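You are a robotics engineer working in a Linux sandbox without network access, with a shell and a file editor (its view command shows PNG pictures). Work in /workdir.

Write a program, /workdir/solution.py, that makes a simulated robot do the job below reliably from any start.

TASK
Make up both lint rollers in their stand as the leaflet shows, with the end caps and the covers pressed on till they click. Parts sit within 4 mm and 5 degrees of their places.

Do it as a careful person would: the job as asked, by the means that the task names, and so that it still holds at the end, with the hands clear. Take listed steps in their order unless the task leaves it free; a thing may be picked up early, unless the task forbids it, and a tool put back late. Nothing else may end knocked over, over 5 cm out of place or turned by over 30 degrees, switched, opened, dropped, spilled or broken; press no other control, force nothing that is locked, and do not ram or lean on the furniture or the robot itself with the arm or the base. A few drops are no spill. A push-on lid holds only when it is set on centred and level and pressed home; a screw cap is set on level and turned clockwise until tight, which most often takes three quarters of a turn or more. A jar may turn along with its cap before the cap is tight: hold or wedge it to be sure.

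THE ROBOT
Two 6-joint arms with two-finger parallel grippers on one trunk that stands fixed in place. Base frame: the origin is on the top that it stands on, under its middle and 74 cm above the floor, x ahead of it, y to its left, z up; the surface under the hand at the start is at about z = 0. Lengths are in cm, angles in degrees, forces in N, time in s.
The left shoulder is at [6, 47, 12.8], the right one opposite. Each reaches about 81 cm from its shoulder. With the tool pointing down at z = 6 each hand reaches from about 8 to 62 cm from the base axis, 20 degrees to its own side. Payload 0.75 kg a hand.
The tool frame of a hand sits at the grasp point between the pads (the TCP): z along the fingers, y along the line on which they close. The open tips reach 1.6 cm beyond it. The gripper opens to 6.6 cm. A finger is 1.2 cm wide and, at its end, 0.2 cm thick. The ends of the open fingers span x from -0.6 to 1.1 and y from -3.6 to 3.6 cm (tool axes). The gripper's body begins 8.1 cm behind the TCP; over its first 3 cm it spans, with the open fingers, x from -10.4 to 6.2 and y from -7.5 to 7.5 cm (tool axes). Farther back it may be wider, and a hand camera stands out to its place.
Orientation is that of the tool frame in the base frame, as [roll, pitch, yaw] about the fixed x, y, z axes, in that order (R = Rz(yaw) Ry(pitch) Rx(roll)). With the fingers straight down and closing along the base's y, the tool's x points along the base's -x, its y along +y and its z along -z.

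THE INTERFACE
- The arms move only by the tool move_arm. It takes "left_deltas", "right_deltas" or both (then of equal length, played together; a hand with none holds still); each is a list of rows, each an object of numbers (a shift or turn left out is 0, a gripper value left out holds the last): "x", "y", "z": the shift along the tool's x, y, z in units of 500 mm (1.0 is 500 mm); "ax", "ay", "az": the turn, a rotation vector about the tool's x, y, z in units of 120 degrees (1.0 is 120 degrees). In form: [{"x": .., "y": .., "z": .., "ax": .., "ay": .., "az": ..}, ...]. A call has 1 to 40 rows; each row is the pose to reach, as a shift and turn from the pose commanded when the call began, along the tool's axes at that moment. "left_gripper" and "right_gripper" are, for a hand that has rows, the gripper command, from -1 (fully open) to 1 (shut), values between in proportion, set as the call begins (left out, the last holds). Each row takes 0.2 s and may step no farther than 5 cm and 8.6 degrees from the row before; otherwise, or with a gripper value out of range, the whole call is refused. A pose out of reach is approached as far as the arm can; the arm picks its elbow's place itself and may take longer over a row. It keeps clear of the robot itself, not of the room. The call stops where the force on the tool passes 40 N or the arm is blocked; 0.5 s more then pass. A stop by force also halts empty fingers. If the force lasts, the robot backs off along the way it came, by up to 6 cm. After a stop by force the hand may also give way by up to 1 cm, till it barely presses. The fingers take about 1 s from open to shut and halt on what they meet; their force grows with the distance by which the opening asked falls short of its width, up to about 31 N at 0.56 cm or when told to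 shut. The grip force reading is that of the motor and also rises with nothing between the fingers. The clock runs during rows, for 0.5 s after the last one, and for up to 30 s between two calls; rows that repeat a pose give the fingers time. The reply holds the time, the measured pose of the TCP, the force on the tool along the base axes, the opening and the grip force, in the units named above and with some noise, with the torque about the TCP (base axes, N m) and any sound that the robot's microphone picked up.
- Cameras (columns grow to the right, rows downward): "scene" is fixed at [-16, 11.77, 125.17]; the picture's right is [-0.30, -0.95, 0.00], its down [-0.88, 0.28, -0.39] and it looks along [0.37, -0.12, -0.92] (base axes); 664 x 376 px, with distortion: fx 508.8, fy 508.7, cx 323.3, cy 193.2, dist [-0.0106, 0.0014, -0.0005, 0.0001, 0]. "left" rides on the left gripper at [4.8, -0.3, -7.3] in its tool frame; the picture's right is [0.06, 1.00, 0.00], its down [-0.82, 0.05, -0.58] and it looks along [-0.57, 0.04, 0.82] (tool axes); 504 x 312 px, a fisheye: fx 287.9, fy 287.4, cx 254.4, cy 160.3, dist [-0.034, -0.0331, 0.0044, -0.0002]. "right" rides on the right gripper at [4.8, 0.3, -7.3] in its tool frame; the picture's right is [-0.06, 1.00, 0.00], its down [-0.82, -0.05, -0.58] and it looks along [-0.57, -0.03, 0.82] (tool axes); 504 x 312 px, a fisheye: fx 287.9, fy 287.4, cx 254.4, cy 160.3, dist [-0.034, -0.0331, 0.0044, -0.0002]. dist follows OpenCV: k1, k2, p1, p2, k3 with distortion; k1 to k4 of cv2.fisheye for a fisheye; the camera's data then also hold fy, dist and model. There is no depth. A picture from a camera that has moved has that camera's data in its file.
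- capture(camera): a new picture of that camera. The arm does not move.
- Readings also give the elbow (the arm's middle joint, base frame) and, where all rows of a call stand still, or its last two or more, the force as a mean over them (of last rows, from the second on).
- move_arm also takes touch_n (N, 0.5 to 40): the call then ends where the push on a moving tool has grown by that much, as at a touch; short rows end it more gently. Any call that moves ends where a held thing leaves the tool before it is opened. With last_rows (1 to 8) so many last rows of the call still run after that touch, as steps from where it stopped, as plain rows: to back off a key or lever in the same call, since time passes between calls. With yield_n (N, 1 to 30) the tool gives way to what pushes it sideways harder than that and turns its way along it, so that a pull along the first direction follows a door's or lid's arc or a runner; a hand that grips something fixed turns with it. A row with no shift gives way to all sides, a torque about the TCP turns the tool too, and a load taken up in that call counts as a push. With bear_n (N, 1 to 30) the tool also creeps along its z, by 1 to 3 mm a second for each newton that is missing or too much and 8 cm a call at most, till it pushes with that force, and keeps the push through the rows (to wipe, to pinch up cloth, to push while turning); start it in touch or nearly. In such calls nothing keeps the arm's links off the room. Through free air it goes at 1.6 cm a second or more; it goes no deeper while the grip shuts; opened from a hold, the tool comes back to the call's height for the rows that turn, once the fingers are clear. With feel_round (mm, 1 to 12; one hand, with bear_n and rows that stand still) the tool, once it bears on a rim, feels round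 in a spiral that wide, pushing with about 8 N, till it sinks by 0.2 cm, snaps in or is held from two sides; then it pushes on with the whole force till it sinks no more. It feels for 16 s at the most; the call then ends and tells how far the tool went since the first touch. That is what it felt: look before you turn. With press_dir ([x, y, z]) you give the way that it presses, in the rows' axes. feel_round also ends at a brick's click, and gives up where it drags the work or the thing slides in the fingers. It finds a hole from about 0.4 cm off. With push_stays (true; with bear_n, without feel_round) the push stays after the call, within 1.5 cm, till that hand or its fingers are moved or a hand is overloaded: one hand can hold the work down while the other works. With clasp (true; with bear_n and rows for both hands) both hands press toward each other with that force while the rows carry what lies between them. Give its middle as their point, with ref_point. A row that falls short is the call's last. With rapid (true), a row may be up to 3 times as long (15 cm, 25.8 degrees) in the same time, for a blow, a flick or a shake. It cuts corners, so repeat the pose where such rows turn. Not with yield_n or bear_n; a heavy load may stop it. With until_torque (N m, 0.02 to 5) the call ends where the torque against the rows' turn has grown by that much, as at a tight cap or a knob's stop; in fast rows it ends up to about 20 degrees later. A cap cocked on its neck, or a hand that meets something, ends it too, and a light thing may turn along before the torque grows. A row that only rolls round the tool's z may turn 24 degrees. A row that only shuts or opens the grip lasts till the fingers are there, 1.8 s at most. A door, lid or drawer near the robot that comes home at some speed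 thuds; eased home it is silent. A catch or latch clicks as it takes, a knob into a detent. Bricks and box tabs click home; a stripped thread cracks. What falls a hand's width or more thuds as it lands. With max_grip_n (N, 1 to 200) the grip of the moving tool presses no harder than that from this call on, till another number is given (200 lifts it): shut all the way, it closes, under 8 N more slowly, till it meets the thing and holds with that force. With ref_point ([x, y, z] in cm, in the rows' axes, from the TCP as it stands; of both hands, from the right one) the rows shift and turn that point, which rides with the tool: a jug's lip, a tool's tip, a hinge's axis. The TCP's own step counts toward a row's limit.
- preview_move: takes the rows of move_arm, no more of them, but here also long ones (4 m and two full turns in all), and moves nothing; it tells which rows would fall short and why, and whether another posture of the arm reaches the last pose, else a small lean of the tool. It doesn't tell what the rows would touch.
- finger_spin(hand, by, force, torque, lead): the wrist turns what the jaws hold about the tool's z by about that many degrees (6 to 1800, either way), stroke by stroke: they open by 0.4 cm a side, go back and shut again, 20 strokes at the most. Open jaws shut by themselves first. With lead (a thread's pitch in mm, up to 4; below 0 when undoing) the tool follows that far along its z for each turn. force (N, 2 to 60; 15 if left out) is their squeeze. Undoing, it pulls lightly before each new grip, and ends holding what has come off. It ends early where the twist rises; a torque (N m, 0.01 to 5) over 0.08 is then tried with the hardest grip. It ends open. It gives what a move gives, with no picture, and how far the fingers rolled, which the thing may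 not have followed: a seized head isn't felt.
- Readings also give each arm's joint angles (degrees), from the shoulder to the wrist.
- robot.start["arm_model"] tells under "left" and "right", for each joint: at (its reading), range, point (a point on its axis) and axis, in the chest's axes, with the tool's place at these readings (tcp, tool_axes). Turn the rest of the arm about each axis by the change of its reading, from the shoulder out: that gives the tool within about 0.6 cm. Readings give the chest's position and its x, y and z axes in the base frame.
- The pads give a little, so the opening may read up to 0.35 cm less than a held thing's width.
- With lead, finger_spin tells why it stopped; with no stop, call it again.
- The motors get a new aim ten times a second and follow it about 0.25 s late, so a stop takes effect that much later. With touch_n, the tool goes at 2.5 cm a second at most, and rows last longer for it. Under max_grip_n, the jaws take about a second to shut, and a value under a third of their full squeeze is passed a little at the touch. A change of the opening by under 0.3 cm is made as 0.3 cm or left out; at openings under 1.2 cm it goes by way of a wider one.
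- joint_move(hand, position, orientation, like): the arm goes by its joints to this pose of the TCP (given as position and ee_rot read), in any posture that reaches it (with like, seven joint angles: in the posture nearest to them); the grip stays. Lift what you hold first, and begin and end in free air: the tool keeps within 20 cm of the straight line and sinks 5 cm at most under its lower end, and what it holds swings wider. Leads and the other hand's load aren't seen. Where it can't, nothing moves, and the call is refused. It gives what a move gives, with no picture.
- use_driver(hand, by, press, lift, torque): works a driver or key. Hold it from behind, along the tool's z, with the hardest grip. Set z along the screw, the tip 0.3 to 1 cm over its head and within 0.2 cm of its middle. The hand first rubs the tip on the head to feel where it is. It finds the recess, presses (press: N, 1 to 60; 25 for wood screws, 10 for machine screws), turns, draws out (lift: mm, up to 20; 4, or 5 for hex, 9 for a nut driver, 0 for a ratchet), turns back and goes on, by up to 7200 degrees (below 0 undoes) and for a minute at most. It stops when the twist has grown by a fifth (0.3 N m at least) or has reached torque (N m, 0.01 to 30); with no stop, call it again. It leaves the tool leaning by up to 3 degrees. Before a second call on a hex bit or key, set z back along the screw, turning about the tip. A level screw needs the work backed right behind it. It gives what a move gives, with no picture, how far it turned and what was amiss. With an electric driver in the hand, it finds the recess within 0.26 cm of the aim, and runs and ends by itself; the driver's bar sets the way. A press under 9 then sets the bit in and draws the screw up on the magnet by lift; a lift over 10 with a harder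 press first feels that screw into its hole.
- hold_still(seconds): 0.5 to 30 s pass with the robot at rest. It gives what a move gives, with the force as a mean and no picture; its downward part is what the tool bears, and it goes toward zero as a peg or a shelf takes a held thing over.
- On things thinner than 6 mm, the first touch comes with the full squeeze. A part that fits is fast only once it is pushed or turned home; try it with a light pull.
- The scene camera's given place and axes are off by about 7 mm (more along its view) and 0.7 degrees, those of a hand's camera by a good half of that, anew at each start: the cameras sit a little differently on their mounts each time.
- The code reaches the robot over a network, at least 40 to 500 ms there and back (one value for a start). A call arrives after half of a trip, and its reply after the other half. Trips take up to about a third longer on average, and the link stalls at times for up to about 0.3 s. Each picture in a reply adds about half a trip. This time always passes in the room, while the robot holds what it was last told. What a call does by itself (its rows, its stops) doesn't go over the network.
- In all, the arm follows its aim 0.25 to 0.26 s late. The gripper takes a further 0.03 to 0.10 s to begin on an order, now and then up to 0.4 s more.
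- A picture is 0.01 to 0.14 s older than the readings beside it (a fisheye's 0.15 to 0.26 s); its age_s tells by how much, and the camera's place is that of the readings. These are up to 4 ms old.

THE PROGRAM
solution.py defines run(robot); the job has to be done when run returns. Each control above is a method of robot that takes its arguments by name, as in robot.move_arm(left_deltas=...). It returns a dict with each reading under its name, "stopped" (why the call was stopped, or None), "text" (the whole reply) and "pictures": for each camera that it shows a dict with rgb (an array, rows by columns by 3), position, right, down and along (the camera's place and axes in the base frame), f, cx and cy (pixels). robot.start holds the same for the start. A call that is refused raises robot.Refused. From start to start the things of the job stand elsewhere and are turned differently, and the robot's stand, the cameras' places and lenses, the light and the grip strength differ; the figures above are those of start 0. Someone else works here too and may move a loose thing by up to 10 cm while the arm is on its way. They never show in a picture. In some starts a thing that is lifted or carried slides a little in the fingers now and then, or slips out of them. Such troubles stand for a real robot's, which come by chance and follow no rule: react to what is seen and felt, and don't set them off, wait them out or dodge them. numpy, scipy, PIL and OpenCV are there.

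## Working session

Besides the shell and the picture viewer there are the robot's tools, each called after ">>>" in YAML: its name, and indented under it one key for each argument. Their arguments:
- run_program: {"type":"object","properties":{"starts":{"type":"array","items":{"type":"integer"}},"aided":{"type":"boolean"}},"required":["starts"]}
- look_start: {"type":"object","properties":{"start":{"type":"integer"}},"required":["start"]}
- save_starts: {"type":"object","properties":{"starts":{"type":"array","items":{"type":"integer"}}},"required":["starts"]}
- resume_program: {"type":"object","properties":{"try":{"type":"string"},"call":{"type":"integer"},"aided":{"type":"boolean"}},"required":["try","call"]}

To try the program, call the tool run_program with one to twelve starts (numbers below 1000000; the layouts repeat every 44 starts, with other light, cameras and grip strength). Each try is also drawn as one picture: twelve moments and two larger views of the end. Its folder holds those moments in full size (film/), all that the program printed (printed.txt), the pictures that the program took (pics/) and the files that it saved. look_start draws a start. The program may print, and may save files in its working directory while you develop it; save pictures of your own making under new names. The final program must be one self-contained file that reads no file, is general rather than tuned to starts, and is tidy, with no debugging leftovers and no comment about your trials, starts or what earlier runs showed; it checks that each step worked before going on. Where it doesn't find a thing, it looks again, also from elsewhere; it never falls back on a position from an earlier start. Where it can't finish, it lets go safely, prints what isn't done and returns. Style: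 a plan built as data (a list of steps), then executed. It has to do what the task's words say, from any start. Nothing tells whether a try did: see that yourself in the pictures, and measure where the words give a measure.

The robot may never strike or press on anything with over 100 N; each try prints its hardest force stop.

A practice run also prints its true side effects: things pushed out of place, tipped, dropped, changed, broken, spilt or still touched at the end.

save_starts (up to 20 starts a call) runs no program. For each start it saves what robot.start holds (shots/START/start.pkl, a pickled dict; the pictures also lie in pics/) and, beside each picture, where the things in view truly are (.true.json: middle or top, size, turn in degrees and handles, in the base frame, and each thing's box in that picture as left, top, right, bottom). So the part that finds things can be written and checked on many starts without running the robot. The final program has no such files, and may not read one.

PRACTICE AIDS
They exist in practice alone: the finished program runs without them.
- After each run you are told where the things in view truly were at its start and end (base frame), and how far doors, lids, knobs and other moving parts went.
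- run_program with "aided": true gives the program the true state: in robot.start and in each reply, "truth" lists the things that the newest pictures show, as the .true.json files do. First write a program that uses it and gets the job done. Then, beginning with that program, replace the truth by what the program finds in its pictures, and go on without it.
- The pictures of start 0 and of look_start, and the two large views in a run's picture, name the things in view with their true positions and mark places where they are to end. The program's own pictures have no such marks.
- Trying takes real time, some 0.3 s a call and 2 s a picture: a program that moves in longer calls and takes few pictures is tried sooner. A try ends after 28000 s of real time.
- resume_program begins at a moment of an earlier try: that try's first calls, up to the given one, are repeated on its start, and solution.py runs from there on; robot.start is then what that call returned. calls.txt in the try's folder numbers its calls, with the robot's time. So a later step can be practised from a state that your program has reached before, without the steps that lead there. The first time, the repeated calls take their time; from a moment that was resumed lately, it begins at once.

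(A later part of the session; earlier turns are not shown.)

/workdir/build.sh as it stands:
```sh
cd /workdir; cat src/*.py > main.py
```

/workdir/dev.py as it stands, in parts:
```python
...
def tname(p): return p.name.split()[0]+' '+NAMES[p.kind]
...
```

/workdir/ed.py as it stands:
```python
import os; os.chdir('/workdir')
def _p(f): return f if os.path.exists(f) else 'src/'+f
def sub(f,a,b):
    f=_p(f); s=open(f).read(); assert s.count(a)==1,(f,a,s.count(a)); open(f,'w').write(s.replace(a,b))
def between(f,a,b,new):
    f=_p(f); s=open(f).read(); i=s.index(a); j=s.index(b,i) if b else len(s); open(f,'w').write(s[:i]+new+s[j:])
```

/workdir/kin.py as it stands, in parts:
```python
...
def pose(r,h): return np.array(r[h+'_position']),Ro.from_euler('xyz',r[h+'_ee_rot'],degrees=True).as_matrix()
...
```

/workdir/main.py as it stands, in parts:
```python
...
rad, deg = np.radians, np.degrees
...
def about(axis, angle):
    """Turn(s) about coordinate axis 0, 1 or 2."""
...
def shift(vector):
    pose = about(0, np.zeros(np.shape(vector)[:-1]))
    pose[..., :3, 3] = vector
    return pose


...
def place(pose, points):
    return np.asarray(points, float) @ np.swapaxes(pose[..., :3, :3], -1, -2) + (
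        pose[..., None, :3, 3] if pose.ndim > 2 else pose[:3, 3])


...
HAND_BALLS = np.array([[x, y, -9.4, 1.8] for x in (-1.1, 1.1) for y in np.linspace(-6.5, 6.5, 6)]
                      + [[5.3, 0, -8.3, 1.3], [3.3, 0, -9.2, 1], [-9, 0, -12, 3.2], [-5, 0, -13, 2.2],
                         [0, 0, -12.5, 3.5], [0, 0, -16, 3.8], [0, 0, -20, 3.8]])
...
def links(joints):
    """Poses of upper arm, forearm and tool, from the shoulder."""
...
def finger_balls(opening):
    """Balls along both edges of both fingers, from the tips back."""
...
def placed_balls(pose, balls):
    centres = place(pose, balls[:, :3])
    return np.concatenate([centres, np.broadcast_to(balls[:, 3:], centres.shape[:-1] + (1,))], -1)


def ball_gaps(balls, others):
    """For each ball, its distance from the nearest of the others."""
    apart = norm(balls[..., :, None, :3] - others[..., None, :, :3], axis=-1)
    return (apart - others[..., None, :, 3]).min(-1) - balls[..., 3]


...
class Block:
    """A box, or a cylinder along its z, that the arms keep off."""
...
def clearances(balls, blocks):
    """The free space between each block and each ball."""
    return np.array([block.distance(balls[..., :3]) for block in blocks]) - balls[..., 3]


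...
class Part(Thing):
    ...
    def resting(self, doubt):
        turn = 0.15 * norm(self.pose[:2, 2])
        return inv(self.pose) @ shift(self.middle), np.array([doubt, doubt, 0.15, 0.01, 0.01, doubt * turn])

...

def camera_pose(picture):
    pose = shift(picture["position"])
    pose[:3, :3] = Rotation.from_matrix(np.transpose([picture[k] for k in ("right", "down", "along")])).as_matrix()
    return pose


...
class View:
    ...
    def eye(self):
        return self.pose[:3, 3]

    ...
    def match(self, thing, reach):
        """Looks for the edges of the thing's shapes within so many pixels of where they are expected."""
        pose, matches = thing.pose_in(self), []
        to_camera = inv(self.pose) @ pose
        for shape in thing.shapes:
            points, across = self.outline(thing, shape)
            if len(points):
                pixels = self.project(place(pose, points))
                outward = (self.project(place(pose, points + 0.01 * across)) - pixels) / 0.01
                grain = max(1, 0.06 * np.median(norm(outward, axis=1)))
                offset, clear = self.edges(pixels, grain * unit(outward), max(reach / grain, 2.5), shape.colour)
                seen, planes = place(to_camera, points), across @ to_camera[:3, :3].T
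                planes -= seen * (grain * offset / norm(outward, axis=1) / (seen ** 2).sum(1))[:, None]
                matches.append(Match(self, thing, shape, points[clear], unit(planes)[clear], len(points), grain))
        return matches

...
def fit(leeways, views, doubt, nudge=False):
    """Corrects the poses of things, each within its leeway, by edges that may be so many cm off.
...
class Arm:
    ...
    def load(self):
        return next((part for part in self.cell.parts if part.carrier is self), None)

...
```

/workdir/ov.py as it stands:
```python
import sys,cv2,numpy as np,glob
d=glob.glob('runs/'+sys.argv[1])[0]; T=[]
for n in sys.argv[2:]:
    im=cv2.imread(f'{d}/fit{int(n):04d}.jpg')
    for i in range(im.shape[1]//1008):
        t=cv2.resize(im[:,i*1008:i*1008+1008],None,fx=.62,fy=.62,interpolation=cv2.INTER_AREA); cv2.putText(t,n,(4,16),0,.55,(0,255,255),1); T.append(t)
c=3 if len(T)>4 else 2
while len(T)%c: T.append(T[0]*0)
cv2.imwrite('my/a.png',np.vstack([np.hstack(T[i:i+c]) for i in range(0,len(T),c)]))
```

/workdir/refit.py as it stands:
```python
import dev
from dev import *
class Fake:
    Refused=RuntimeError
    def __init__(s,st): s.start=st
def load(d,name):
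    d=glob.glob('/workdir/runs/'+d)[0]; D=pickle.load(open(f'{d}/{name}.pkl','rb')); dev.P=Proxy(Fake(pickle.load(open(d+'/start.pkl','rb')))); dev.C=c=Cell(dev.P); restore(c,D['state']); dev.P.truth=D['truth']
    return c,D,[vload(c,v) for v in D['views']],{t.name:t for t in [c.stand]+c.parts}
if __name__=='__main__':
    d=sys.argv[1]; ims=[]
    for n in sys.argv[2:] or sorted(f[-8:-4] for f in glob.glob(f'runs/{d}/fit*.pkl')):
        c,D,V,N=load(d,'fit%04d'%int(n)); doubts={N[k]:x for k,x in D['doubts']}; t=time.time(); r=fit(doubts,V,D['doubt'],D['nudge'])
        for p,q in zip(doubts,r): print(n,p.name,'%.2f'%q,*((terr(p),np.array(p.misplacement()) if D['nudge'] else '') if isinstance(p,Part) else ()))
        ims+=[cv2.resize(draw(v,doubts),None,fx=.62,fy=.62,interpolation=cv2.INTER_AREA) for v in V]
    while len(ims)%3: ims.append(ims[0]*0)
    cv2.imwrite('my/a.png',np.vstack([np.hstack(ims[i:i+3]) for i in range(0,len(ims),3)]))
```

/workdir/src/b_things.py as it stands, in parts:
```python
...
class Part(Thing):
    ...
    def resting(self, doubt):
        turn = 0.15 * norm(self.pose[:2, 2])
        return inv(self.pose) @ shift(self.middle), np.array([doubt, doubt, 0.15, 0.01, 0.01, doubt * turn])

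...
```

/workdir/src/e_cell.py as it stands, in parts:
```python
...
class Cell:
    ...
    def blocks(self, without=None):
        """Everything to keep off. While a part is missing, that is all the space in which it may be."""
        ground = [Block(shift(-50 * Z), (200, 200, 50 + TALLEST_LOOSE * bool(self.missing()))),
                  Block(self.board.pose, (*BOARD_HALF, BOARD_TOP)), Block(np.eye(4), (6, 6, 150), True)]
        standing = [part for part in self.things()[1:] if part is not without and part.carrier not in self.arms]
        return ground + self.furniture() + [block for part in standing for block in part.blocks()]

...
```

```bash
cd /workdir && cat > t13.py <<'EOF'
from dev import *
D=np.load('my/self.npz'); free,hit=D['free'],D['hit']
on=np.vstack([finger_balls(6.6),HAND_BALLS])
def g(q,R,top,cx=0,on=on):
    up,fo,to=links(q); b=placed_balls(to,on)
    return clearances(b,[Block(shift([cx,0,-30]),(R,R,30+top),True)])[0].min(-1)
for op in (6.6,3,0):
  o=np.vstack([finger_balls(op),HAND_BALLS])
  for top in (-8,-4,0,4,8,12):
    for cx in (0,):
        h=g(hit,5,top,cx,o); f=g(free,5,top,cx,o); print(op,top,cx,np.percentile(h,[0,10,50,90,100]),'free below max',(f<h.max()).mean().round(2),(f<np.percentile(h,95)).mean().round(2))
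# where is the TCP in the hits
up,fo,to=links(hit)
loc=place(inv(about(2,hit[:,0])),to[:,None,:3,3])[:,0]
for i in np.argsort(-g(hit,5,4))[:25]: print(loc[i],'z',(inv(about(2,hit[i,0]))@to[i])[:3,2],'x',(inv(about(2,hit[i,0]))@to[i])[:3,0],g(hit,5,4)[i].round(1),deg(hit[i]).round())
EOF
python3 t13.py
```

```text
6.6 -8 0 [-2.07  4.11  5.85  6.79  9.14] free below max 0.22 0.06
6.6 -4 0 [-2.07  2.02  4.89  6.07  6.75] free below max 0.14 0.1
6.6 0 0 [-2.07  0.83  4.45  6.04  6.75] free below max 0.22 0.18
6.6 4 0 [-2.15  0.25  4.2   6.04  6.75] free below max 0.25 0.22
6.6 8 0 [-3.24  0.18  4.2   6.04  6.75] free below max 0.28 0.24
6.6 12 0 [-3.24  0.18  4.2   6.04  6.75] free below max 0.3 0.26
3 -8 0 [-2.07  4.19  6.07  7.73  9.27] free below max 0.19 0.11
3 -4 0 [-2.07  2.49  5.11  7.09  8.  ] free below max 0.21 0.17
3 0 0 [-2.07  1.33  4.56  7.04  8.  ] free below max 0.27 0.23
3 4 0 [-2.07  0.62  4.52  7.04  8.  ] free below max 0.32 0.26
3 8 0 [-3.24  0.52  4.52  7.04  8.  ] free below max 0.35 0.29
3 12 0 [-3.24  0.37  4.52  7.04  8.  ] free below max 0.37 0.32
0 -8 0 [-2.07  4.12  6.2   8.76 10.11] free below max 0.23 0.17
0 -4 0 [-2.07  3.12  5.29  8.09  9.1 ] free below max 0.27 0.22
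0 0 0 [-2.07  1.7   4.9   7.97  9.08] free below max 0.33 0.29
0 4 0 [-2.07  0.94  4.76  7.83  9.08] free below max 0.38 0.33
0 8 0 [-3.24  0.69  4.74  7.83  9.08] free below max 0.41 0.37
0 12 0 [-3.24  0.59  4.74  7.83  9.08] free below max 0.45 0.39
[12.84  8.58 -3.86] z [-0.9   0.43 -0.11] x [-0.31 -0.44  0.84] 6.8 [  3.  23. 130.  27. 108. -20.]
[13.67 -6.6  -7.7 ] z [-0.94 -0.33 -0.12] x [-0.18  0.16  0.97] 6.6 [-22.  32. 126. -20. 104.   5.]
[ 12.88   0.38 -10.04] z [-1.    0.02 -0.06] x [-0.06  0.15  0.99] 6.5 [ 38.  39. 123.   1. 105.   9.]
[ 10.63 -11.92  -7.84] z [-0.8  -0.6  -0.05] x [ 0.42 -0.62  0.66] 6.5 [  1.  31. 137. -37.  96. -56.]
[10.97  7.91 -7.73] z [-0.9   0.4  -0.17] x [-0.38 -0.92 -0.12] 6.4 [ 73.  27. 133.  24.  98. -89.]
[ 11.48   8.08 -11.71] z [-0.82  0.4  -0.41] x [-0.33 -0.91 -0.24] 6.2 [ 14.  25. 136.  24.  83. -97.]
[12.87  4.63 -7.34] z [-0.87  0.23 -0.44] x [-0.49 -0.41  0.77] 6.2 [ 37.  17. 131.  13.  95. -24.]
[ 10.65  12.04 -11.58] z [-0.79  0.6  -0.09] x [0.34 0.57 0.75] 6.2 [ 16.  38. 136.  37.  90.  45.]
[13.37  4.38 -9.4 ] z [-0.96  0.22 -0.18] x [0.06 0.79 0.61] 6.1 [  9.  33. 125.  13. 101.  56.]
[13.75  5.4  -6.24] z [-0.84  0.27 -0.47] x [-0.36  0.37  0.86] 6.1 [ 11.  14. 130.  16.  96.  24.]
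[13.8   2.31 -7.38] z [-0.94  0.12 -0.33] x [-0.17  0.69  0.7 ] 6.1 [ 22.  23. 126.   7. 101.  45.]
[14.87  0.02 -7.17] z [-0.5   0.   -0.87] x [ 0.27  0.95 -0.15] 6.1 [ 54.  -6. 139.   0.  77. 108.]
[ 8.64 -9.04 -9.02] z [-0.81 -0.45 -0.38] x [-0.53  0.83  0.14] 6.0 [-28.  17. 143. -27.  85.  72.]
[13.23 -6.21 -6.54] z [-0.77 -0.31 -0.56] x [ 0.04 -0.9   0.44] 6.0 [ 17.   9. 134. -18.  91. -71.]
[13.78 -4.42 -9.35] z [-0.87 -0.22 -0.45] x [-0.16 -0.72  0.67] 6.0 [ 64.  21. 130. -13.  92. -48.]
[10.53 13.73 -8.44] z [-0.69  0.69 -0.22] x [-0.46 -0.18  0.87] 5.9 [-20.  23. 143.  44.  87. -18.]
[13.53 -0.15 -9.39] z [-0.95 -0.01 -0.31] x [-0.11 -0.92  0.37] 5.9 [ 17.  28. 126.  -0.  98. -67.]
[14.54  0.91 -5.35] z [-0.64  0.05 -0.77] x [-0.42  0.82  0.4 ] 5.9 [-15.  -2. 134.   3.  88.  55.]
[ 12.27  -2.71 -10.04] z [-0.91 -0.14 -0.39] x [-0.36  0.72  0.59] 5.9 [ 10.  24. 131.  -8.  92.  46.]
[12.9   1.39 -8.16] z [-0.78  0.07 -0.62] x [-0.61  0.12  0.79] 5.9 [-33.  10. 134.   4.  88.   6.]
[ 11.81  -8.93 -10.13] z [-0.79 -0.45 -0.42] x [-0.46 -0.02  0.89] 5.8 [-11.  21. 137. -27.  85.   1.]
[11.41 -9.45 -4.11] z [-0.82 -0.47 -0.33] x [-0.24 -0.24  0.94] 5.8 [-61.  12. 137. -29.  98. -21.]
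[11.41  6.92 -6.53] z [-0.9   0.35 -0.26] x [-0.43 -0.7   0.56] 5.7 [ 38.  22. 133.  21.  99. -45.]
[12.12 -8.12 -4.63] z [-0.87 -0.41 -0.28] x [-0.17 -0.29  0.94] 5.7 [ 19.  17. 133. -24. 101. -23.]
[12.13  0.69 -3.6 ] z [-0.54  0.03 -0.84] x [-0.84  0.06  0.54] 5.7 [ 49. -14. 139.   2.  88.   4.]
```

```bash
cd /workdir && cat > t13.py <<'EOF'
from dev import *
D=np.load('my/self.npz'); free,hit=D['free'],D['hit']
extra=[]
for d,n in (('019_start22',303),):
    s=pickle.load(open(f'runs/{d}/ck{n:04d}.pkl','rb')); print([deg(a['joints']) for a in s['arms']])
D=pickle.load(open('runs/019_start22/'+sorted(f for f in os.listdir('runs/019_start22') if f.startswith('fit') and f.endswith('pkl'))[-1],'rb')); q22=D['state']['arms'][1]['joints']; print(deg(q22))
on=np.vstack([finger_balls(6.6),HAND_BALLS])
def F(q,top):
    up,fo,to=links(q); b=placed_balls(to,on)
    ub=placed_balls(up,np.array([[0,0,z,4.5] for z in np.linspace(0,30,6)]))
    return np.c_[clearances(b,[Block(shift([0,0,-30]),(5,5,30+top),True)])[0].min(-1),ball_gaps(b,ub).min(-1),ball_gaps(b,ub).argmin(-1)]
print(F(q22[None],-4))
for top in (-10,-8,-6,-4,-2,0,2):
    h,f=F(hit,top),F(free,top); best=[]
    for a in np.arange(3,10,.25):
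        rest=h[h[:,0]>a]; b=rest[:,1].max() if len(rest) else -9
        best.append((((f[:,0]<=a)|(f[:,1]<=b)).mean(),a,b))
    print(top,np.array(min(best)))
EOF
python3 t13.py; sed -n 108,122p runs/019_start22/log.txt | cut -c1-200
```

```text
[array([ -3.8, -16.9,  89.8,   2.2, 108.1,  -5.5]), array([ 83.3, -11.4, 141.9, -37.4,  96.2, 143. ])]
[ 97.3  -3.5 144.2 -34.2  90.6 151.3]
[[ 5.26  5.21 21.  ]]
-10 [0.12 8.75 1.46]
-8 [0.08 7.5  1.46]
-6 [ 0.1   7.   -0.66]
-4 [ 0.16  7.   -9.  ]
-2 [ 0.2  7.  -9. ]
0 [ 0.23  7.   -9.  ]
2 [ 0.25  7.   -9.  ]
  #288 fit large roll 0.83 moved 0.10 cm 0.2 deg true [30.1, -1.1, 16.6] tilt 180 (#288) err [ 0.08 -0.07  0.03] mis [0.04 0.01 0.31]
  #288 fit large handle 0.67 moved 0.05 cm 0.2 deg true [30.1, -1.1, 12.3] tilt 0 (#288) err [ 0.03 -0.08  0.01] mis [0.06 0.04 0.18]
== #288 t=408 begin set the small roll in its place
  grasp right h 6.0 pitch 30 cam under tool z [ 0.56 -0.66 -0.5 ] open 5.199999999999999 0.1 s
  #296 fit small roll 0.72 moved 0.12 cm 0.1 deg true [21.6, -39.2, 4.8] tilt 0 (#296) err [0.07 0.03 0.06] mis 
  #297 slide reach [ 1.97 -2.2  -1.55] left [ 0.08 -0.07 -0.11] 0.7 deg F [-1.2  8.5 -2.4] w 5.21
  #299 fit small roll 0.80 moved 0.07 cm 0.0 deg true [21.6, -39.2, 4.8] tilt 0 (#299) err [ 0.1  -0.03  0.09] mis 
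  #300 slide creep [ 0.51 -0.59 -0.45] left [ 0.06 -0.07  0.08] 0.3 deg F [-0.9  2.3  4.4] w 5.21
  #301 move_arm TEXT ["right hand out of reach, approached as far as the arm can: row 2 (row 2: the arm would meet the robot's body; short by 0.5 cm and 0.0 degrees)"]
  #302 slide close_work [0.   0.   6.04] left [-0.07  0.33  0.3 ] 0.5 deg F [-1. -1. -7.] w 5.21
Could not set the small roll in its place: a move of the right arm ended early (out of reach).
== #303 t=431 begin set the small roll in its place
  grasp right h 6.0 pitch 30 cam under tool z [ 0.56 -0.66 -0.5 ] open 5.199999999999999 0.1 s
  #307 fit small roll 0.81 moved 0.05 cm 0.2 deg true [21.6, -39.2, 4.8] tilt 0 (#307) err [0.08 0.01 0.11] mis 
  #308 slide reach [ 1.96 -2.26 -1.55] left [-0.03 -0.18 -0.19] 0.8 deg F [-0.3  7.  -1.5] w 5.21
```

```bash
cd /workdir && python3 - <<'EOF'
from ed import *
sub('e_cell.py','''Block(np.eye(4), (6, 6, 150), True)]
''','''Block(np.eye(4), (6, 6, 150), True)]
        ground += [Block(arm.shoulder @ shift(-12 * Z), (12, 12, 6), True) for arm in self.arms]
''')
EOF
sh build.sh; python3 t10.py 2>&1 | cut -c1-250 | tail -40; grep -h "fit .* cover .*mis $" runs/01[89]*/log.txt | cut -c1-130
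```

```text
[  7.7 -10.1   3.4] 1
10 -1 ['large cover 0.55 open 5.9 z [-0.3  -0.46 -0.84] y [ 0.76  0.41 -0.5 ]']
[ 17.8 -16.7   2.6] 1
15 1 ['large cover 0.07 open 5.9 z [ 0.24 -0.71 -0.66] y [0.94 0.   0.34]']
[ 17.8 -16.7   2.6] 5
15 -1 ['large cover 0.02 open 5.9 z [ 0.15  0.5  -0.85] y [-0.98 -0.   -0.17]']
[ 15.  -10.4   1.6] 1
24 1 ['large cap 0.20 open 5.6 z [ 0.61  0.35 -0.71] y [-0.5   0.87  0.  ]']
[  6.2 -10.1   1.6] 1
35 1 ['large cap 0.20 open 5.6 z [-0.24 -0.66 -0.71] y [ 0.94 -0.34  0.  ]']
[ 6.8 -9.9  1.6] 1
39 1 ['large cap 0.20 open 4.5 z [-0.24 -0.66 -0.71] y [ 0.94 -0.34  0.  ]']
[16.7 -4.2  1.3] 0
43 1 ['small cap 0.29 open 3.5 z [ 0.15  0.45 -0.88] y [-0.57  0.77  0.3 ]']
  #516 fit large cover 0.37 moved 0.68 cm 1.8 deg true [45.3, -17.7, 2.6] tilt 90 (#516) err [ 0.13  0.53 -0.14] mis 
  #519 fit large cover 0.38 moved 0.31 cm 1.5 deg true [45.3, -17.7, 2.6] tilt 90 (#519) err [-0.07  0.35  0.01] mis 
  #657 fit small cover 0.46 moved 0.12 cm 0.7 deg true [36.3, -33.3, 2.9] tilt 90 (#657) err [ 0.07 -0.01  0.14] mis 
  #660 fit small cover 0.42 moved 0.09 cm 0.4 deg true [36.3, -33.3, 2.9] tilt 90 (#660) err [ 0.08 -0.06  0.22] mis 
  #543 fit large cover 0.53 moved 0.05 cm 1.5 deg true [42.5, 2.5, 3.4] tilt 90 (#543) err [-0.11 -0.22  0.01] mis 
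  #546 fit large cover 0.47 moved 0.13 cm 0.6 deg true [42.5, 2.5, 3.4] tilt 90 (#546) err [-0.09 -0.13  0.1 ] mis 
  #644 fit small cover 0.00 moved 0.00 cm 0.0 deg true [10.7, -2.2, 2.1] tilt 90 (#644) err [ 5.93 -3.08  0.63] mis 
  #668 fit small cover 0.66 moved 0.33 cm 0.1 deg true [10.7, -2.2, 2.1] tilt 90 (#668) err [-0.07 -0.36  0.26] mis 
  #672 fit small cover 0.70 moved 0.14 cm 0.5 deg true [10.7, -2.2, 2.1] tilt 90 (#672) err [-0.1  -0.42  0.38] mis 
  #520 fit large cover 0.41 moved 1.32 cm 1.8 deg true [41.9, -8.9, 3.4] tilt 90 (#520) err [ 0.1   0.12 -0.27] mis 
  #523 fit large cover 0.45 moved 0.19 cm 0.5 deg true [41.9, -8.9, 3.4] tilt 90 (#523) err [ 0.23  0.22 -0.36] mis 
  #634 fit small cover 0.46 moved 0.54 cm 1.6 deg true [17.1, -16.0, 2.9] tilt 90 (#634) err [0.11 0.02 0.06] mis 
  #637 fit small cover 0.46 moved 0.10 cm 0.4 deg true [17.1, -16.0, 2.9] tilt 90 (#637) err [0.1  0.07 0.14] mis 
  #517 fit large cover 0.34 moved 0.85 cm 0.6 deg true [33.8, -13.7, 3.4] tilt 90 (#517) err [-0.03 -0.29 -0.24] mis 
  #520 fit large cover 0.24 moved 0.57 cm 0.4 deg true [33.8, -13.7, 3.4] tilt 90 (#520) err [-0.2  -0.8  -0.44] mis 
  #543 fit large cover 0.41 moved 0.99 cm 2.3 deg true [33.8, -13.7, 3.4] tilt 90 (#543) err [-0.43 -0.84 -0.59] mis 
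  #546 fit large cover 0.41 moved 0.25 cm 0.7 deg true [33.8, -13.7, 3.4] tilt 90 (#546) err [-0.3  -0.77 -0.38] mis 
  #652 fit small cover 0.51 moved 2.04 cm 0.8 deg true [31.2, -34.1, 2.9] tilt 90 (#652) err [-0.48 -0.28  0.43] mis 
  #655 fit small cover 0.46 moved 0.20 cm 0.6 deg true [31.2, -34.1, 2.9] tilt 90 (#655) err [-0.63 -0.17  0.5 ] mis 
  #556 fit large cover 0.43 moved 0.24 cm 0.1 deg true [41.7, -17.3, 3.4] tilt 90 (#556) err [-0.16 -0.04 -0.09] mis 
  #559 fit large cover 0.61 moved 0.10 cm 0.7 deg true [41.7, -17.3, 3.4] tilt 90 (#559) err [-0.24 -0.06 -0.15] mis 
  #652 fit large cover 0.51 moved 0.20 cm 0.5 deg true [41.8, -17.3, 3.4] tilt 90 (#652) err [-0.03 -0.09 -0.09] mis 
  #655 fit large cover 0.59 moved 0.20 cm 1.0 deg true [41.8, -17.3, 3.4] tilt 90 (#655) err [-0.22 -0.14 -0.16] mis 
  #754 fit small cover 0.57 moved 0.37 cm 0.9 deg true [31.7, -30.7, 2.9] tilt 90 (#754) err [-0.15 -0.07  0.35] mis 
  #757 fit small cover 0.54 moved 0.18 cm 0.7 deg true [31.7, -30.7, 2.9] tilt 90 (#757) err [ 0.02 -0.04  0.28] mis 
  #529 fit large cover 0.07 moved 0.76 cm 0.9 deg true [40.1, -17.6, 3.4] tilt 90 (#529) err [ 4.57 -1.75  0.09] mis 
  #550 fit large cover 0.55 moved 0.19 cm 0.6 deg true [40.1, -17.6, 3.4] tilt 90 (#550) err [ 0.15 -0.06 -0.22] mis 
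  #554 fit large cover 0.52 moved 0.15 cm 0.8 deg true [40.1, -17.6, 3.4] tilt 90 (#554) err [ 0.13 -0.08 -0.37] mis 
  #650 fit small cover 0.42 moved 0.50 cm 0.7 deg true [34.5, -41.5, 2.9] tilt 90 (#650) err [-0.04 -0.17  0.02] mis 
  #653 fit small cover 0.53 moved 0.15 cm 0.3 deg true [34.5, -41.5, 2.9] tilt 90 (#653) err [ 0.03 -0.07 -0.06] mis 
  #541 fit large cover 0.31 moved 0.45 cm 1.8 deg true [42.2, -14.7, 3.4] tilt 90 (#541) err [ 0.79 -0.28 -0.37] mis 
  #544 fit large cover 0.29 moved 0.11 cm 0.5 deg true [42.2, -14.7, 3.4] tilt 90 (#544) err [ 0.87 -0.21 -0.35] mis 
  #642 fit small cover 0.55 moved 0.46 cm 0.5 deg true [44.8, -24.1, 2.9] tilt 90 (#642) err [ 0.15 -0.09  0.29] mis 
  #645 fit small cover 0.44 moved 0.17 cm 1.0 deg true [44.8, -24.1, 2.9] tilt 90 (#645) err [ 0.29 -0.1   0.38] mis 
  #555 fit large cover 0.49 moved 0.33 cm 1.9 deg true [41.7, -4.7, 3.4] tilt 90 (#555) err [ 0.04  0.3  -0.31] mis 
  #558 fit large cover 0.43 moved 0.24 cm 0.4 deg true [41.7, -4.7, 3.4] tilt 90 (#558) err [ 0.2   0.46 -0.39] mis 
  #655 fit small cover 0.47 moved 0.55 cm 1.1 deg true [23.4, -18.8, 2.9] tilt 90 (#655) err [0.01 0.36 0.35] mis 
  #658 fit small cover 0.48 moved 0.12 cm 0.6 deg true [23.4, -18.8, 2.9] tilt 90 (#658) err [-0.03  0.47  0.36] mis 
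```

```bash
cd /workdir && python3 - <<'EOF'
import cv2,numpy as np
L=[('019_start2',520),('019_start2',546),('019_start2',655),('019_start40',544),('019_start43',558),('019_start43',658)]
T=[cv2.resize(cv2.imread(f'runs/{d}/fit{n:04d}.jpg'),None,fx=.75,fy=.75,interpolation=cv2.INTER_AREA) for d,n in L]
cv2.imwrite('my/a.png',np.vstack([np.hstack(T[i:i+2]) for i in range(0,6,2)]))
EOF
```

```text
(no output)
```

View /workdir/my/a.png

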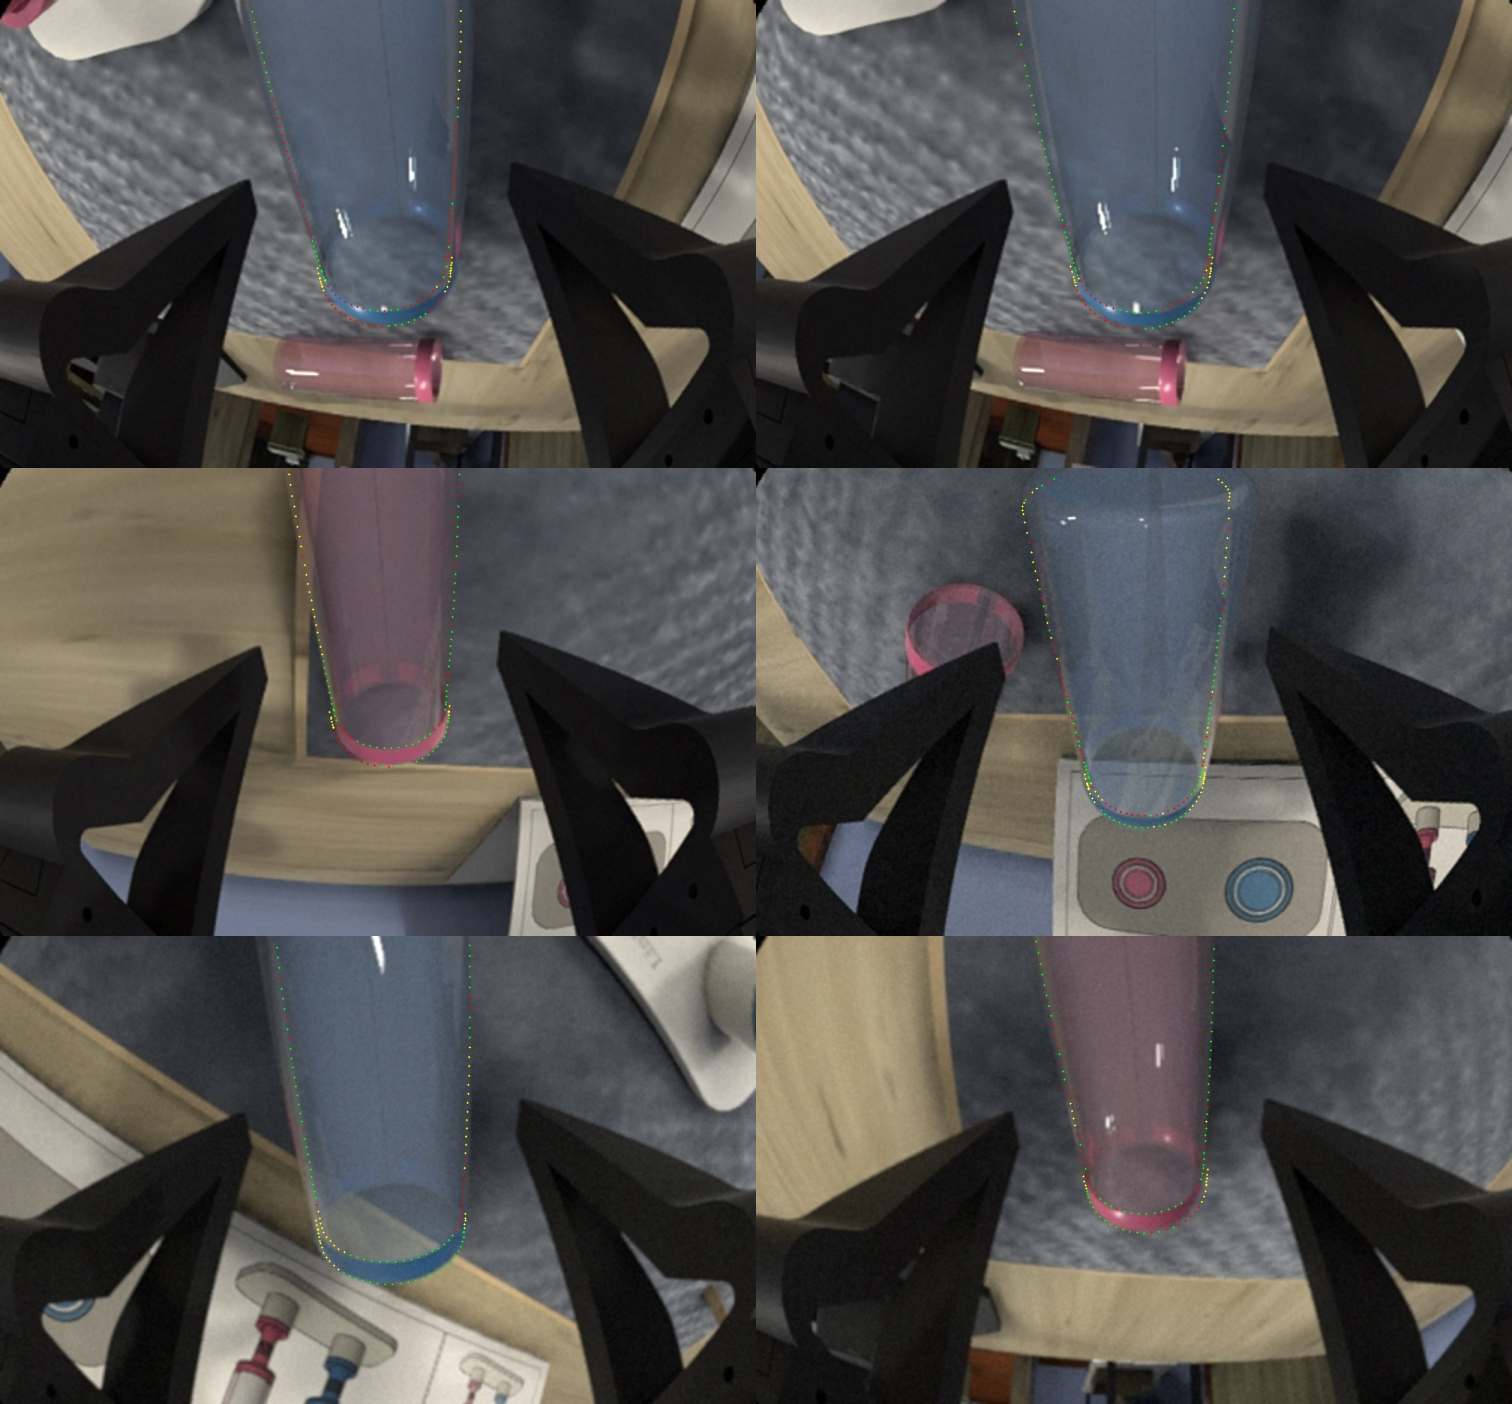

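```bash
cd /workdir && cat > t14.py <<'EOF'
from refit import *
import main as M,re
def cases(pat,want):
    for f in sorted(glob.glob(f'runs/{pat}/fit*.pkl')):
        D=pickle.load(open(f,'rb'))
        if want(D): yield f.split('/')[1],f[-11:-4]
def err(c,D,p):
    t=D['truth'][tname(p)]; s=D['truth']['lint roller stand']; return place(inv(c.stand.pose),p.middle)+np.array(s['centre'])*[1,1,0]-t['centre']
def own(zs,L):
    E=[];Q=[]
    for d,n in L:
        c,D,V,N=load(d,n); p=N[D['doubts'][0][0]]
        if norm(err(c,D,p))>3: continue
        fr,sz=p.resting(D['doubt']); sz[2]=zs
        q=fit({p:(fr,sz)},V,D['doubt'])[0]; e=err(c,D,p); ax=p.pose[:3,2]; E.append([e@ax,e@np.cross(Z,ax),e[2]]); Q.append(q)
    E=np.abs(E); return 'own along/across/z mean %s max %s  q min %s'%(E.mean(0),E.max(0),np.sort(Q)[:5])
def held(L):
    E=[];Q=[]
    for d,n in L:
        c,D,V,N=load(d,n); p=N[D['doubts'][0][0]]; q=fit({N[k]:x for k,x in D['doubts']},V,D['doubt'],True); e=err(c,D,p)-err(c,D,p.base)*[1,1,1]; E.append([norm(e[:2]),e[2]]); Q.append(q[0])
    E=np.abs(E); return 'held xy/z mean %s max %s q min %s'%(E.mean(0),E.max(0),np.sort(Q)[:4])
if __name__=='__main__':
    L1=list(cases('01[89]*',lambda D:'cover' in D['doubts'][0][0] and not D['nudge'] and D['doubt']==1.0))
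    L2=list(cases('01[89]*',lambda D:'cover' in D['doubts'][0][0] and D['nudge']))
    print(len(L1),len(L2))
    for g in (0.06,0.12,0.2):
        M.CLEAR=g
        for zs in (0.15,0.04): print(g,zs,own(zs,L1),flush=True)
        print(g,held(L2),flush=True)
EOF
python3 - <<'EOF'
from ed import *
sub('c_view.py','grain = max(1, 0.06 * np.median','grain = max(1, (CLEAR if "clear" in shape.colour else 0.06) * np.median')
sub('c_view.py','def camera_pose','CLEAR = 0.06\ndef camera_pose')
EOF
sh build.sh; time python3 t14.py
```

```text
20 24
0.06 0.15 own along/across/z mean [0.28 0.12 0.24] max [0.82 0.49 0.59]  q min [0.31 0.34 0.37 0.41 0.41]
0.06 0.04 own along/across/z mean [0.15 0.11 0.09] max [0.4 0.4 0.2]  q min [0.22 0.32 0.33 0.36 0.4 ]
0.06 held xy/z mean [0.15 0.12] max [0.34 0.61] q min [0.2  0.29 0.42 0.45]
0.12 0.15 own along/across/z mean [0.15 0.11 0.15] max [0.39 0.29 0.31]  q min [0.43 0.46 0.5  0.54 0.55]
0.12 0.04 own along/across/z mean [0.13 0.11 0.09] max [0.28 0.25 0.21]  q min [0.43 0.46 0.49 0.5  0.55]
0.12 held xy/z mean [0.12 0.11] max [0.31 0.49] q min [0.3  0.36 0.49 0.5 ]
0.2 0.15 own along/across/z mean [0.19 0.12 0.12] max [0.5  0.24 0.34]  q min [0.52 0.58 0.59 0.62 0.62]
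0.2 0.04 own along/across/z mean [0.16 0.12 0.08] max [0.44 0.27 0.21]  q min [0.53 0.54 0.58 0.61 0.62]
0.2 held xy/z mean [0.1  0.11] max [0.3  0.43] q min [0.29 0.39 0.51 0.55]
real	0m43.528s
user	1m15.210s
sys	0m0.453s
```

```bash
cd /workdir && python3 - <<'EOF'
from ed import *
sub('c_view.py','grain = max(1, (CLEAR if "clear" in shape.colour else 0.06) * np.median(norm(outward, axis=1)))','blur = 0.14 if "clear" in shape.colour else 0.06\n                grain = max(1, blur * np.median(norm(outward, axis=1)))')
sub('c_view.py','CLEAR = 0.06\n','')
sub('b_things.py','[doubt, doubt, 0.15, 0.01, 0.01, doubt * turn]','[doubt, doubt, 0.06, 0.01, 0.01, doubt * turn]')
EOF
sh build.sh; cat > t15.py <<'EOF'
from t14 import *
for d,n in cases('01[89]*',lambda D:isinstance(D['doubts'][0][0],str) and D['nudge']):
    c,D,V,N=load(d,n); p=N[D['doubts'][0][0]]
    if not isinstance(p,Part): continue
    q=fit({N[k]:x for k,x in D['doubts']},V,D['doubt'],True)
    if p.carrier in c.arms:
        b=p.base if p.kind!='handle' else None
        e=err(c,D,p)-(err(c,D,b) if b else 0)
        if q[0]<.5 or norm(e[:2])>.22 or abs(e[2])>.3: print(d,n,p.name,np.array(q),e)
for d,n in cases('01[89]*',lambda D:not D['nudge']):
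    c,D,V,N=load(d,n); p=N[D['doubts'][0][0]]; e0=err(c,D,p)
    q=fit({p:p.resting(D['doubt'])},V,D['doubt'])[0]; e=err(c,D,p)
    if q<.45 or norm(e)>.35: print('own',d,n,p.name,'%.2f'%q,e0,e)
EOF
python3 t15.py
```

```text
own 018_start15 fit0519 large cover 0.39 [ 0.13  0.53 -0.14] [-0.03  0.23 -0.03]
own 019_start1 fit0644 small cover 0.00 [ 5.93 -3.08  0.63] [ 5.93 -3.08  0.63]
own 019_start1 fit0672 small cover 0.78 [-0.07 -0.36  0.26] [ 0.01 -0.41  0.28]
own 019_start12 fit0370 large cap 0.40 [ 0.02 -0.02 -0.  ] [ 0.03 -0.1   0.02]
own 019_start12 fit0373 large cap 0.29 [ 0.   -0.07  0.06] [ 0.02 -0.04  0.05]
own 019_start2 fit0520 large cover 0.47 [-0.03 -0.29 -0.24] [-0.22 -0.43 -0.24]
own 019_start2 fit0543 large cover 0.53 [-0.   -0.09 -0.11] [-0.23 -0.23 -0.15]
own 019_start2 fit0546 large cover 0.41 [-0.43 -0.84 -0.59] [-0.3  -1.03 -0.52]
own 019_start2 fit0655 small cover 0.46 [-0.48 -0.28  0.43] [-0.47 -0.18  0.41]
own 019_start39 fit0384 large cap 0.77 [-0.06 -0.41 -0.07] [-0.03 -0.39  0.01]
own 019_start4 fit0529 large cover 0.12 [ 4.07 -1.19  0.01] [ 4.5  -1.93  0.02]
own 019_start40 fit0544 large cover 0.39 [ 0.79 -0.28 -0.37] [ 0.82 -0.13 -0.32]
own 019_start43 fit0558 large cover 0.44 [ 0.04  0.3  -0.31] [ 0.21  0.27 -0.29]
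own 019_start43 fit0658 small cover 0.54 [0.01 0.36 0.35] [-0.04  0.42  0.35]
```

```bash
cd /workdir && python3 refit.py 019_start12 370 373 400 2>&1 | tail -5 || true; grep -n "cap" runs/019_start12/log.txt | cut -c1-170 | head -20; python3 ov.py 019_start12 370 373
```

```text
            ~~~~^^^^^^^^^^^^^^^^^^^^
  File "/workdir/refit.py", line 7, in load
    d=glob.glob('/workdir/runs/'+d)[0]; D=pickle.load(open(f'{d}/{name}.pkl','rb')); dev.P=Proxy(Fake(pickle.load(open(d+'/start.pkl','rb')))); dev.C=c=Cell(dev.P); restore(c,D['state']); dev.P.truth=D['truth']
                                                      ~~~~^^^^^^^^^^^^^^^^^^^^^^^^
FileNotFoundError: [Errno 2] No such file or directory: '/workdir/runs/019_start12/fit0400.pkl'
5:     large cap [49.22  1.13  1.44] axis [0.46 0.02 0.89] true [48.9, 1.0, 1.5] tilt 26 (#119) err [ 0.09 -0.03 -0.06]
9:     small cap [45.83 14.05  1.59] axis [-0.09 -0.03  1.  ] true [45.6, 13.9, 1.6] tilt 0 (#119) err [ 0.03 -0.01 -0.01]
147:== #361 t=467 begin set the large cap in its place
149:  #370 fit large cap 0.40 moved 0.09 cm 1.9 deg true [49.0, 1.0, 1.5] tilt 25 (#370) err [ 0.   -0.07  0.06] mis 
151:  #373 fit large cap 0.27 moved 0.05 cm 0.2 deg true [49.0, 1.0, 1.5] tilt 25 (#373) err [ 0.03 -0.05  0.03] mis 
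159:  #397 inhand large cap shift [ 0.04  0.01 -0.19] turn [-0.35 -1.12  0.35]
160:  #397 fit large cap 0.73 moved 0.02 cm 0.4 deg true [30.1, 4.0, 25.9] tilt 2 (#397) err [0.01 0.04 0.05] mis [0.18 3.44 1.59]
172:  #414 fit large cap 0.70 moved 0.08 cm 0.7 deg true [30.1, 3.8, 22.6] tilt 0 (#414) err [ 0.   -0.01  0.05] mis [0.07 0.07 0.82]
175:== #414 t=536 begin press the large cap on till it clicks
186:  #436 fit large cap 0.73 moved 0.16 cm 2.8 deg true [30.1, 3.8, 22.5] tilt 0 (#436) err [-0.08 -0.03 -0.07] mis [ 0.03 -0.23  2.53]
189:== #436 t=564 begin set the small cap in its place
191:  #445 fit small cap 0.75 moved 0.05 cm 0.1 deg true [45.6, 13.9, 1.6] tilt 0 (#445) err [ 0.01 -0.04  0.03] mis 
193:  #448 fit small cap 0.76 moved 0.04 cm 0.1 deg true [45.6, 13.9, 1.6] tilt 0 (#448) err [-0.03 -0.05  0.03] mis 
201:  #472 inhand small cap shift [ 0.18 -0.02 -0.11] turn [-1.91 -2.82  0.89]
202:  #472 fit small cap 0.70 moved 0.04 cm 1.0 deg true [30.1, -5.5, 23.9] tilt 5 (#472) err [-0.06 -0.1   0.08] mis [0.23 3.45 3.11]
213:  #486 fit small cap 0.83 moved 0.10 cm 0.5 deg true [30.1, -5.8, 20.6] tilt 0 (#486) err [-0.07 -0.04  0.04] mis [0.04 0.   0.27]
216:== #486 t=631 begin press the small cap on till it clicks
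229:  #512 fit small cap 0.74 moved 0.22 cm 6.8 deg true [30.1, -5.8, 20.5] tilt 0 (#512) err [ 0.06  0.03 -0.14] mis [ 0.19 -0.23  6.67]
247:  #543 fit large cap 0.69 moved 0.08 cm 0.3 deg true [30.1, 3.8, 22.5] tilt 0 (#543) err [-0.03 -0.05  0.02] mis [ 0.03 -0.01  0.  ]
253:  #556 fit large cap 0.61 moved 0.10 cm 0.2 deg true [30.1, 3.8, 22.5] tilt 0 (#556) err [-0.05  0.   -0.01] mis [0.01 0.   0.  ]
```

View /workdir/my/a.png

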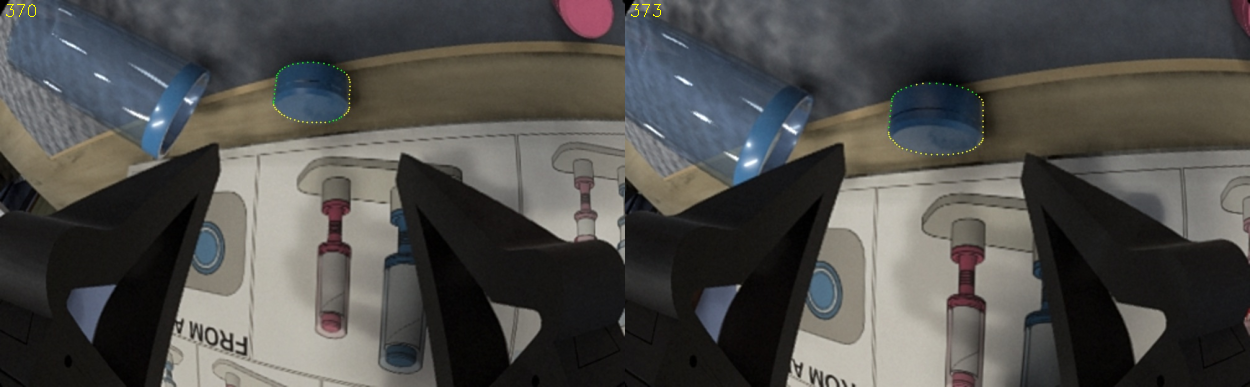

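```bash
cd /workdir && grep -H -B3 "covered" runs/01[89]*/log.txt | grep "covered\|fit .*\(cap\|roll\|handle\)" | awk '/covered/{print}' | cut -c6-170
```

```text
019_start1/log.txt:  #602 covered True tint 1.00 of 16 top off [-0.11 -0.02] true [30.1, 3.8, 17.5] tilt 0 (#602) err [-0.1  -0.03  0.  ]
019_start1/log.txt:  #636 covered True tint 1.00 of 16 top off [-0.03 -0.1 ] true [30.1, 3.8, 17.4] tilt 0 (#636) err [-0.02 -0.08  0.1 ]
019_start1/log.txt:  #731 covered True tint 1.00 of 16 top off [-0.12 -0.03] true [30.1, -5.8, 16.5] tilt 0 (#731) err [-0.09 -0.07 -0.  ]
019_start1/log.txt:  #765 covered True tint 1.00 of 16 top off [ 0.09 -0.09] true [30.1, -5.8, 16.4] tilt 0 (#765) err [ 0.09 -0.13  0.09]
019_start1/log.txt:  #780 covered True tint 1.00 of 16 top off [-0.16 -0.09] true [30.1, 3.8, 17.4] tilt 0 (#780) err [-0.12 -0.07  0.1 ]
019_start1/log.txt:  #793 covered True tint 1.00 of 16 top off [-0.06  0.02] true [30.1, -5.8, 16.4] tilt 0 (#793) err [-0.02 -0.01  0.12]
019_start12/log.txt:  #591 covered True tint 1.00 of 16 top off [-0.05  0.03] true [30.1, 3.8, 17.5] tilt 0 (#591) err [-0.03  0.01  0.03]
019_start12/log.txt:  #626 covered True tint 1.00 of 16 top off [-0.08  0.12] true [30.1, 3.8, 17.4] tilt 0 (#626) err [-0.05  0.07  0.06]
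019_start12/log.txt:  #695 covered True tint 1.00 of 16 top off [-0. -0.] true [30.1, -5.8, 16.5] tilt 0 (#695) err [-0.   -0.03 -0.05]
019_start12/log.txt:  #727 covered True tint 1.00 of 16 top off [-0.07 -0.08] true [30.1, -5.8, 16.4] tilt 0 (#727) err [-0.04 -0.1   0.1 ]
019_start12/log.txt:  #738 covered True tint 1.00 of 16 top off [-0.07  0.02] true [30.1, 3.8, 17.4] tilt 0 (#738) err [-0.05 -0.    0.1 ]
019_start12/log.txt:  #751 covered True tint 1.00 of 16 top off [-0.06  0.06] true [30.1, -5.8, 16.4] tilt 0 (#751) err [-0.04  0.02  0.09]
019_start2/log.txt:  #610 covered True tint 1.00 of 16 top off [-0.06 -0.01] true [25.1, 3.8, 17.5] tilt 0 (#610) err [-0.05 -0.03 -0.05]
019_start2/log.txt:  #645 covered True tint 1.00 of 16 top off [-0.02  0.05] true [25.1, 3.8, 17.4] tilt 0 (#645) err [-0.03  0.06  0.01]
019_start2/log.txt:  #711 covered True tint 1.00 of 16 top off [0.03 0.  ] true [25.1, -5.8, 16.5] tilt 0 (#711) err [ 0.02 -0.06 -0.04]
019_start2/log.txt:  #745 covered True tint 1.00 of 16 top off [-0.07 -0.02] true [25.1, -5.8, 16.4] tilt 0 (#745) err [-0.06 -0.07  0.05]
019_start2/log.txt:  #756 covered True tint 1.00 of 16 top off [-0.03 -0.01] true [25.1, 3.8, 17.4] tilt 0 (#756) err [-0.03 -0.02  0.06]
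019_start2/log.txt:  #770 covered True tint 1.00 of 16 top off [-0.    0.03] true [25.1, -5.8, 16.4] tilt 0 (#770) err [ 0.01 -0.    0.04]
019_start39/log.txt:  #719 covered True tint 1.00 of 16 top off [0.41 0.16] true [30.1, 3.8, 17.5] tilt 0 (#719) err [0.24 0.04 0.04]
019_start39/log.txt:  #748 covered True tint 1.00 of 16 top off [ 0.2  -0.28] true [30.1, 3.8, 17.4] tilt 0 (#748) err [ 0.12 -0.21  0.16]
019_start39/log.txt:  #813 covered True tint 1.00 of 16 top off [ 0.02 -0.01] true [30.1, -5.8, 16.5] tilt 0 (#813) err [ 0.03 -0.04  0.01]
019_start39/log.txt:  #847 covered True tint 1.00 of 16 top off [ 0.01 -0.08] true [30.1, -5.8, 16.4] tilt 0 (#847) err [ 0.   -0.13  0.12]
019_start39/log.txt:  #858 covered True tint 1.00 of 16 top off [0.13 0.54] true [30.1, 3.8, 17.4] tilt 0 (#858) err [0.11 0.26 0.15]
019_start39/log.txt:  #889 covered True tint 1.00 of 16 top off [ 0.01 -0.04] true [30.1, 3.8, 17.4] tilt 0 (#889) err [ 0.01 -0.06 -0.01]
019_start39/log.txt:  #907 covered True tint 1.00 of 16 top off [-0.04 -0.05] true [30.1, -5.8, 16.4] tilt 0 (#907) err [-0.04 -0.08  0.12]
019_start4/log.txt:  #610 covered True tint 1.00 of 16 top off [-0.04 -0.03] true [30.1, -1.2, 17.5] tilt 0 (#610) err [-0.04 -0.03 -0.03]
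019_start4/log.txt:  #642 covered True tint 1.00 of 16 top off [-0.02  0.08] true [30.1, -1.2, 17.4] tilt 0 (#642) err [-0.05  0.02  0.1 ]
019_start4/log.txt:  #711 covered True tint 1.00 of 16 top off [-0.06 -0.02] true [30.1, -10.8, 16.5] tilt 0 (#711) err [-0.05 -0.04  0.  ]
019_start4/log.txt:  #743 covered True tint 1.00 of 16 top off [-0.14 -0.1 ] true [30.1, -10.8, 16.4] tilt 0 (#743) err [-0.13 -0.14  0.1 ]
019_start4/log.txt:  #759 covered True tint 1.00 of 16 top off [ 0.05 -0.06] true [30.1, -1.2, 17.4] tilt 0 (#759) err [ 0.03 -0.07  0.08]
019_start4/log.txt:  #773 covered True tint 1.00 of 16 top off [-0.13 -0.01] true [30.1, -10.8, 16.4] tilt 0 (#773) err [-0.09 -0.02  0.06]
019_start40/log.txt:  #601 covered True tint 1.00 of 16 top off [-0.06  0.11] true [30.1, 3.8, 17.5] tilt 0 (#601) err [-0.06  0.05 -0.05]
019_start40/log.txt:  #635 covered True tint 1.00 of 16 top off [0.03 0.08] true [30.1, 3.8, 17.4] tilt 0 (#635) err [0.03 0.07 0.06]
019_start40/log.txt:  #699 covered True tint 1.00 of 16 top off [-0.03  0.06] true [30.2, -5.7, 16.5] tilt 0 (#699) err [-0.12 -0.07 -0.04]
019_start40/log.txt:  #732 covered True tint 1.00 of 16 top off [-0.08  0.05] true [30.1, -5.8, 16.4] tilt 0 (#732) err [-0.06  0.01  0.07]
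019_start40/log.txt:  #745 covered True tint 1.00 of 16 top off [-0.14  0.28] true [30.1, 3.8, 17.4] tilt 0 (#745) err [-0.1   0.15  0.02]
019_start40/log.txt:  #771 covered True tint 1.00 of 16 top off [-0.15  0.04] true [30.1, 3.8, 17.4] tilt 0 (#771) err [-0.12  0.04  0.01]
019_start40/log.txt:  #786 covered True tint 1.00 of 16 top off [0.04 0.04] true [30.1, -5.8, 16.4] tilt 0 (#786) err [ 0.03  0.02 -0.  ]
019_start43/log.txt:  #612 covered True tint 1.00 of 16 top off [-0.05  0.01] true [30.2, 3.8, 17.5] tilt 0 (#612) err [-0.14 -0.02  0.01]
019_start43/log.txt:  #648 covered True tint 1.00 of 16 top off [-0.08  0.02] true [30.1, 3.8, 17.4] tilt 0 (#648) err [-0.07  0.01  0.04]
019_start43/log.txt:  #715 covered True tint 1.00 of 16 top off [-0.04  0.02] true [30.1, -5.8, 16.5] tilt 0 (#715) err [-0.03 -0.03 -0.05]
019_start43/log.txt:  #750 covered True tint 1.00 of 16 top off [-0.03  0.01] true [30.1, -5.8, 16.4] tilt 0 (#750) err [-0.05 -0.07  0.11]
019_start43/log.txt:  #761 covered True tint 1.00 of 16 top off [0.2  0.15] true [30.1, 3.8, 17.4] tilt 0 (#761) err [0.11 0.06 0.06]
019_start43/log.txt:  #786 covered True tint 1.00 of 16 top off [-0.06  0.06] true [30.1, 3.9, 17.4] tilt 0 (#786) err [-0.04 -0.07  0.08]
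019_start43/log.txt:  #802 covered True tint 1.00 of 16 top off [-0.01 -0.05] true [30.1, -5.8, 16.4] tilt 0 (#802) err [-0.03 -0.08  0.02]
```

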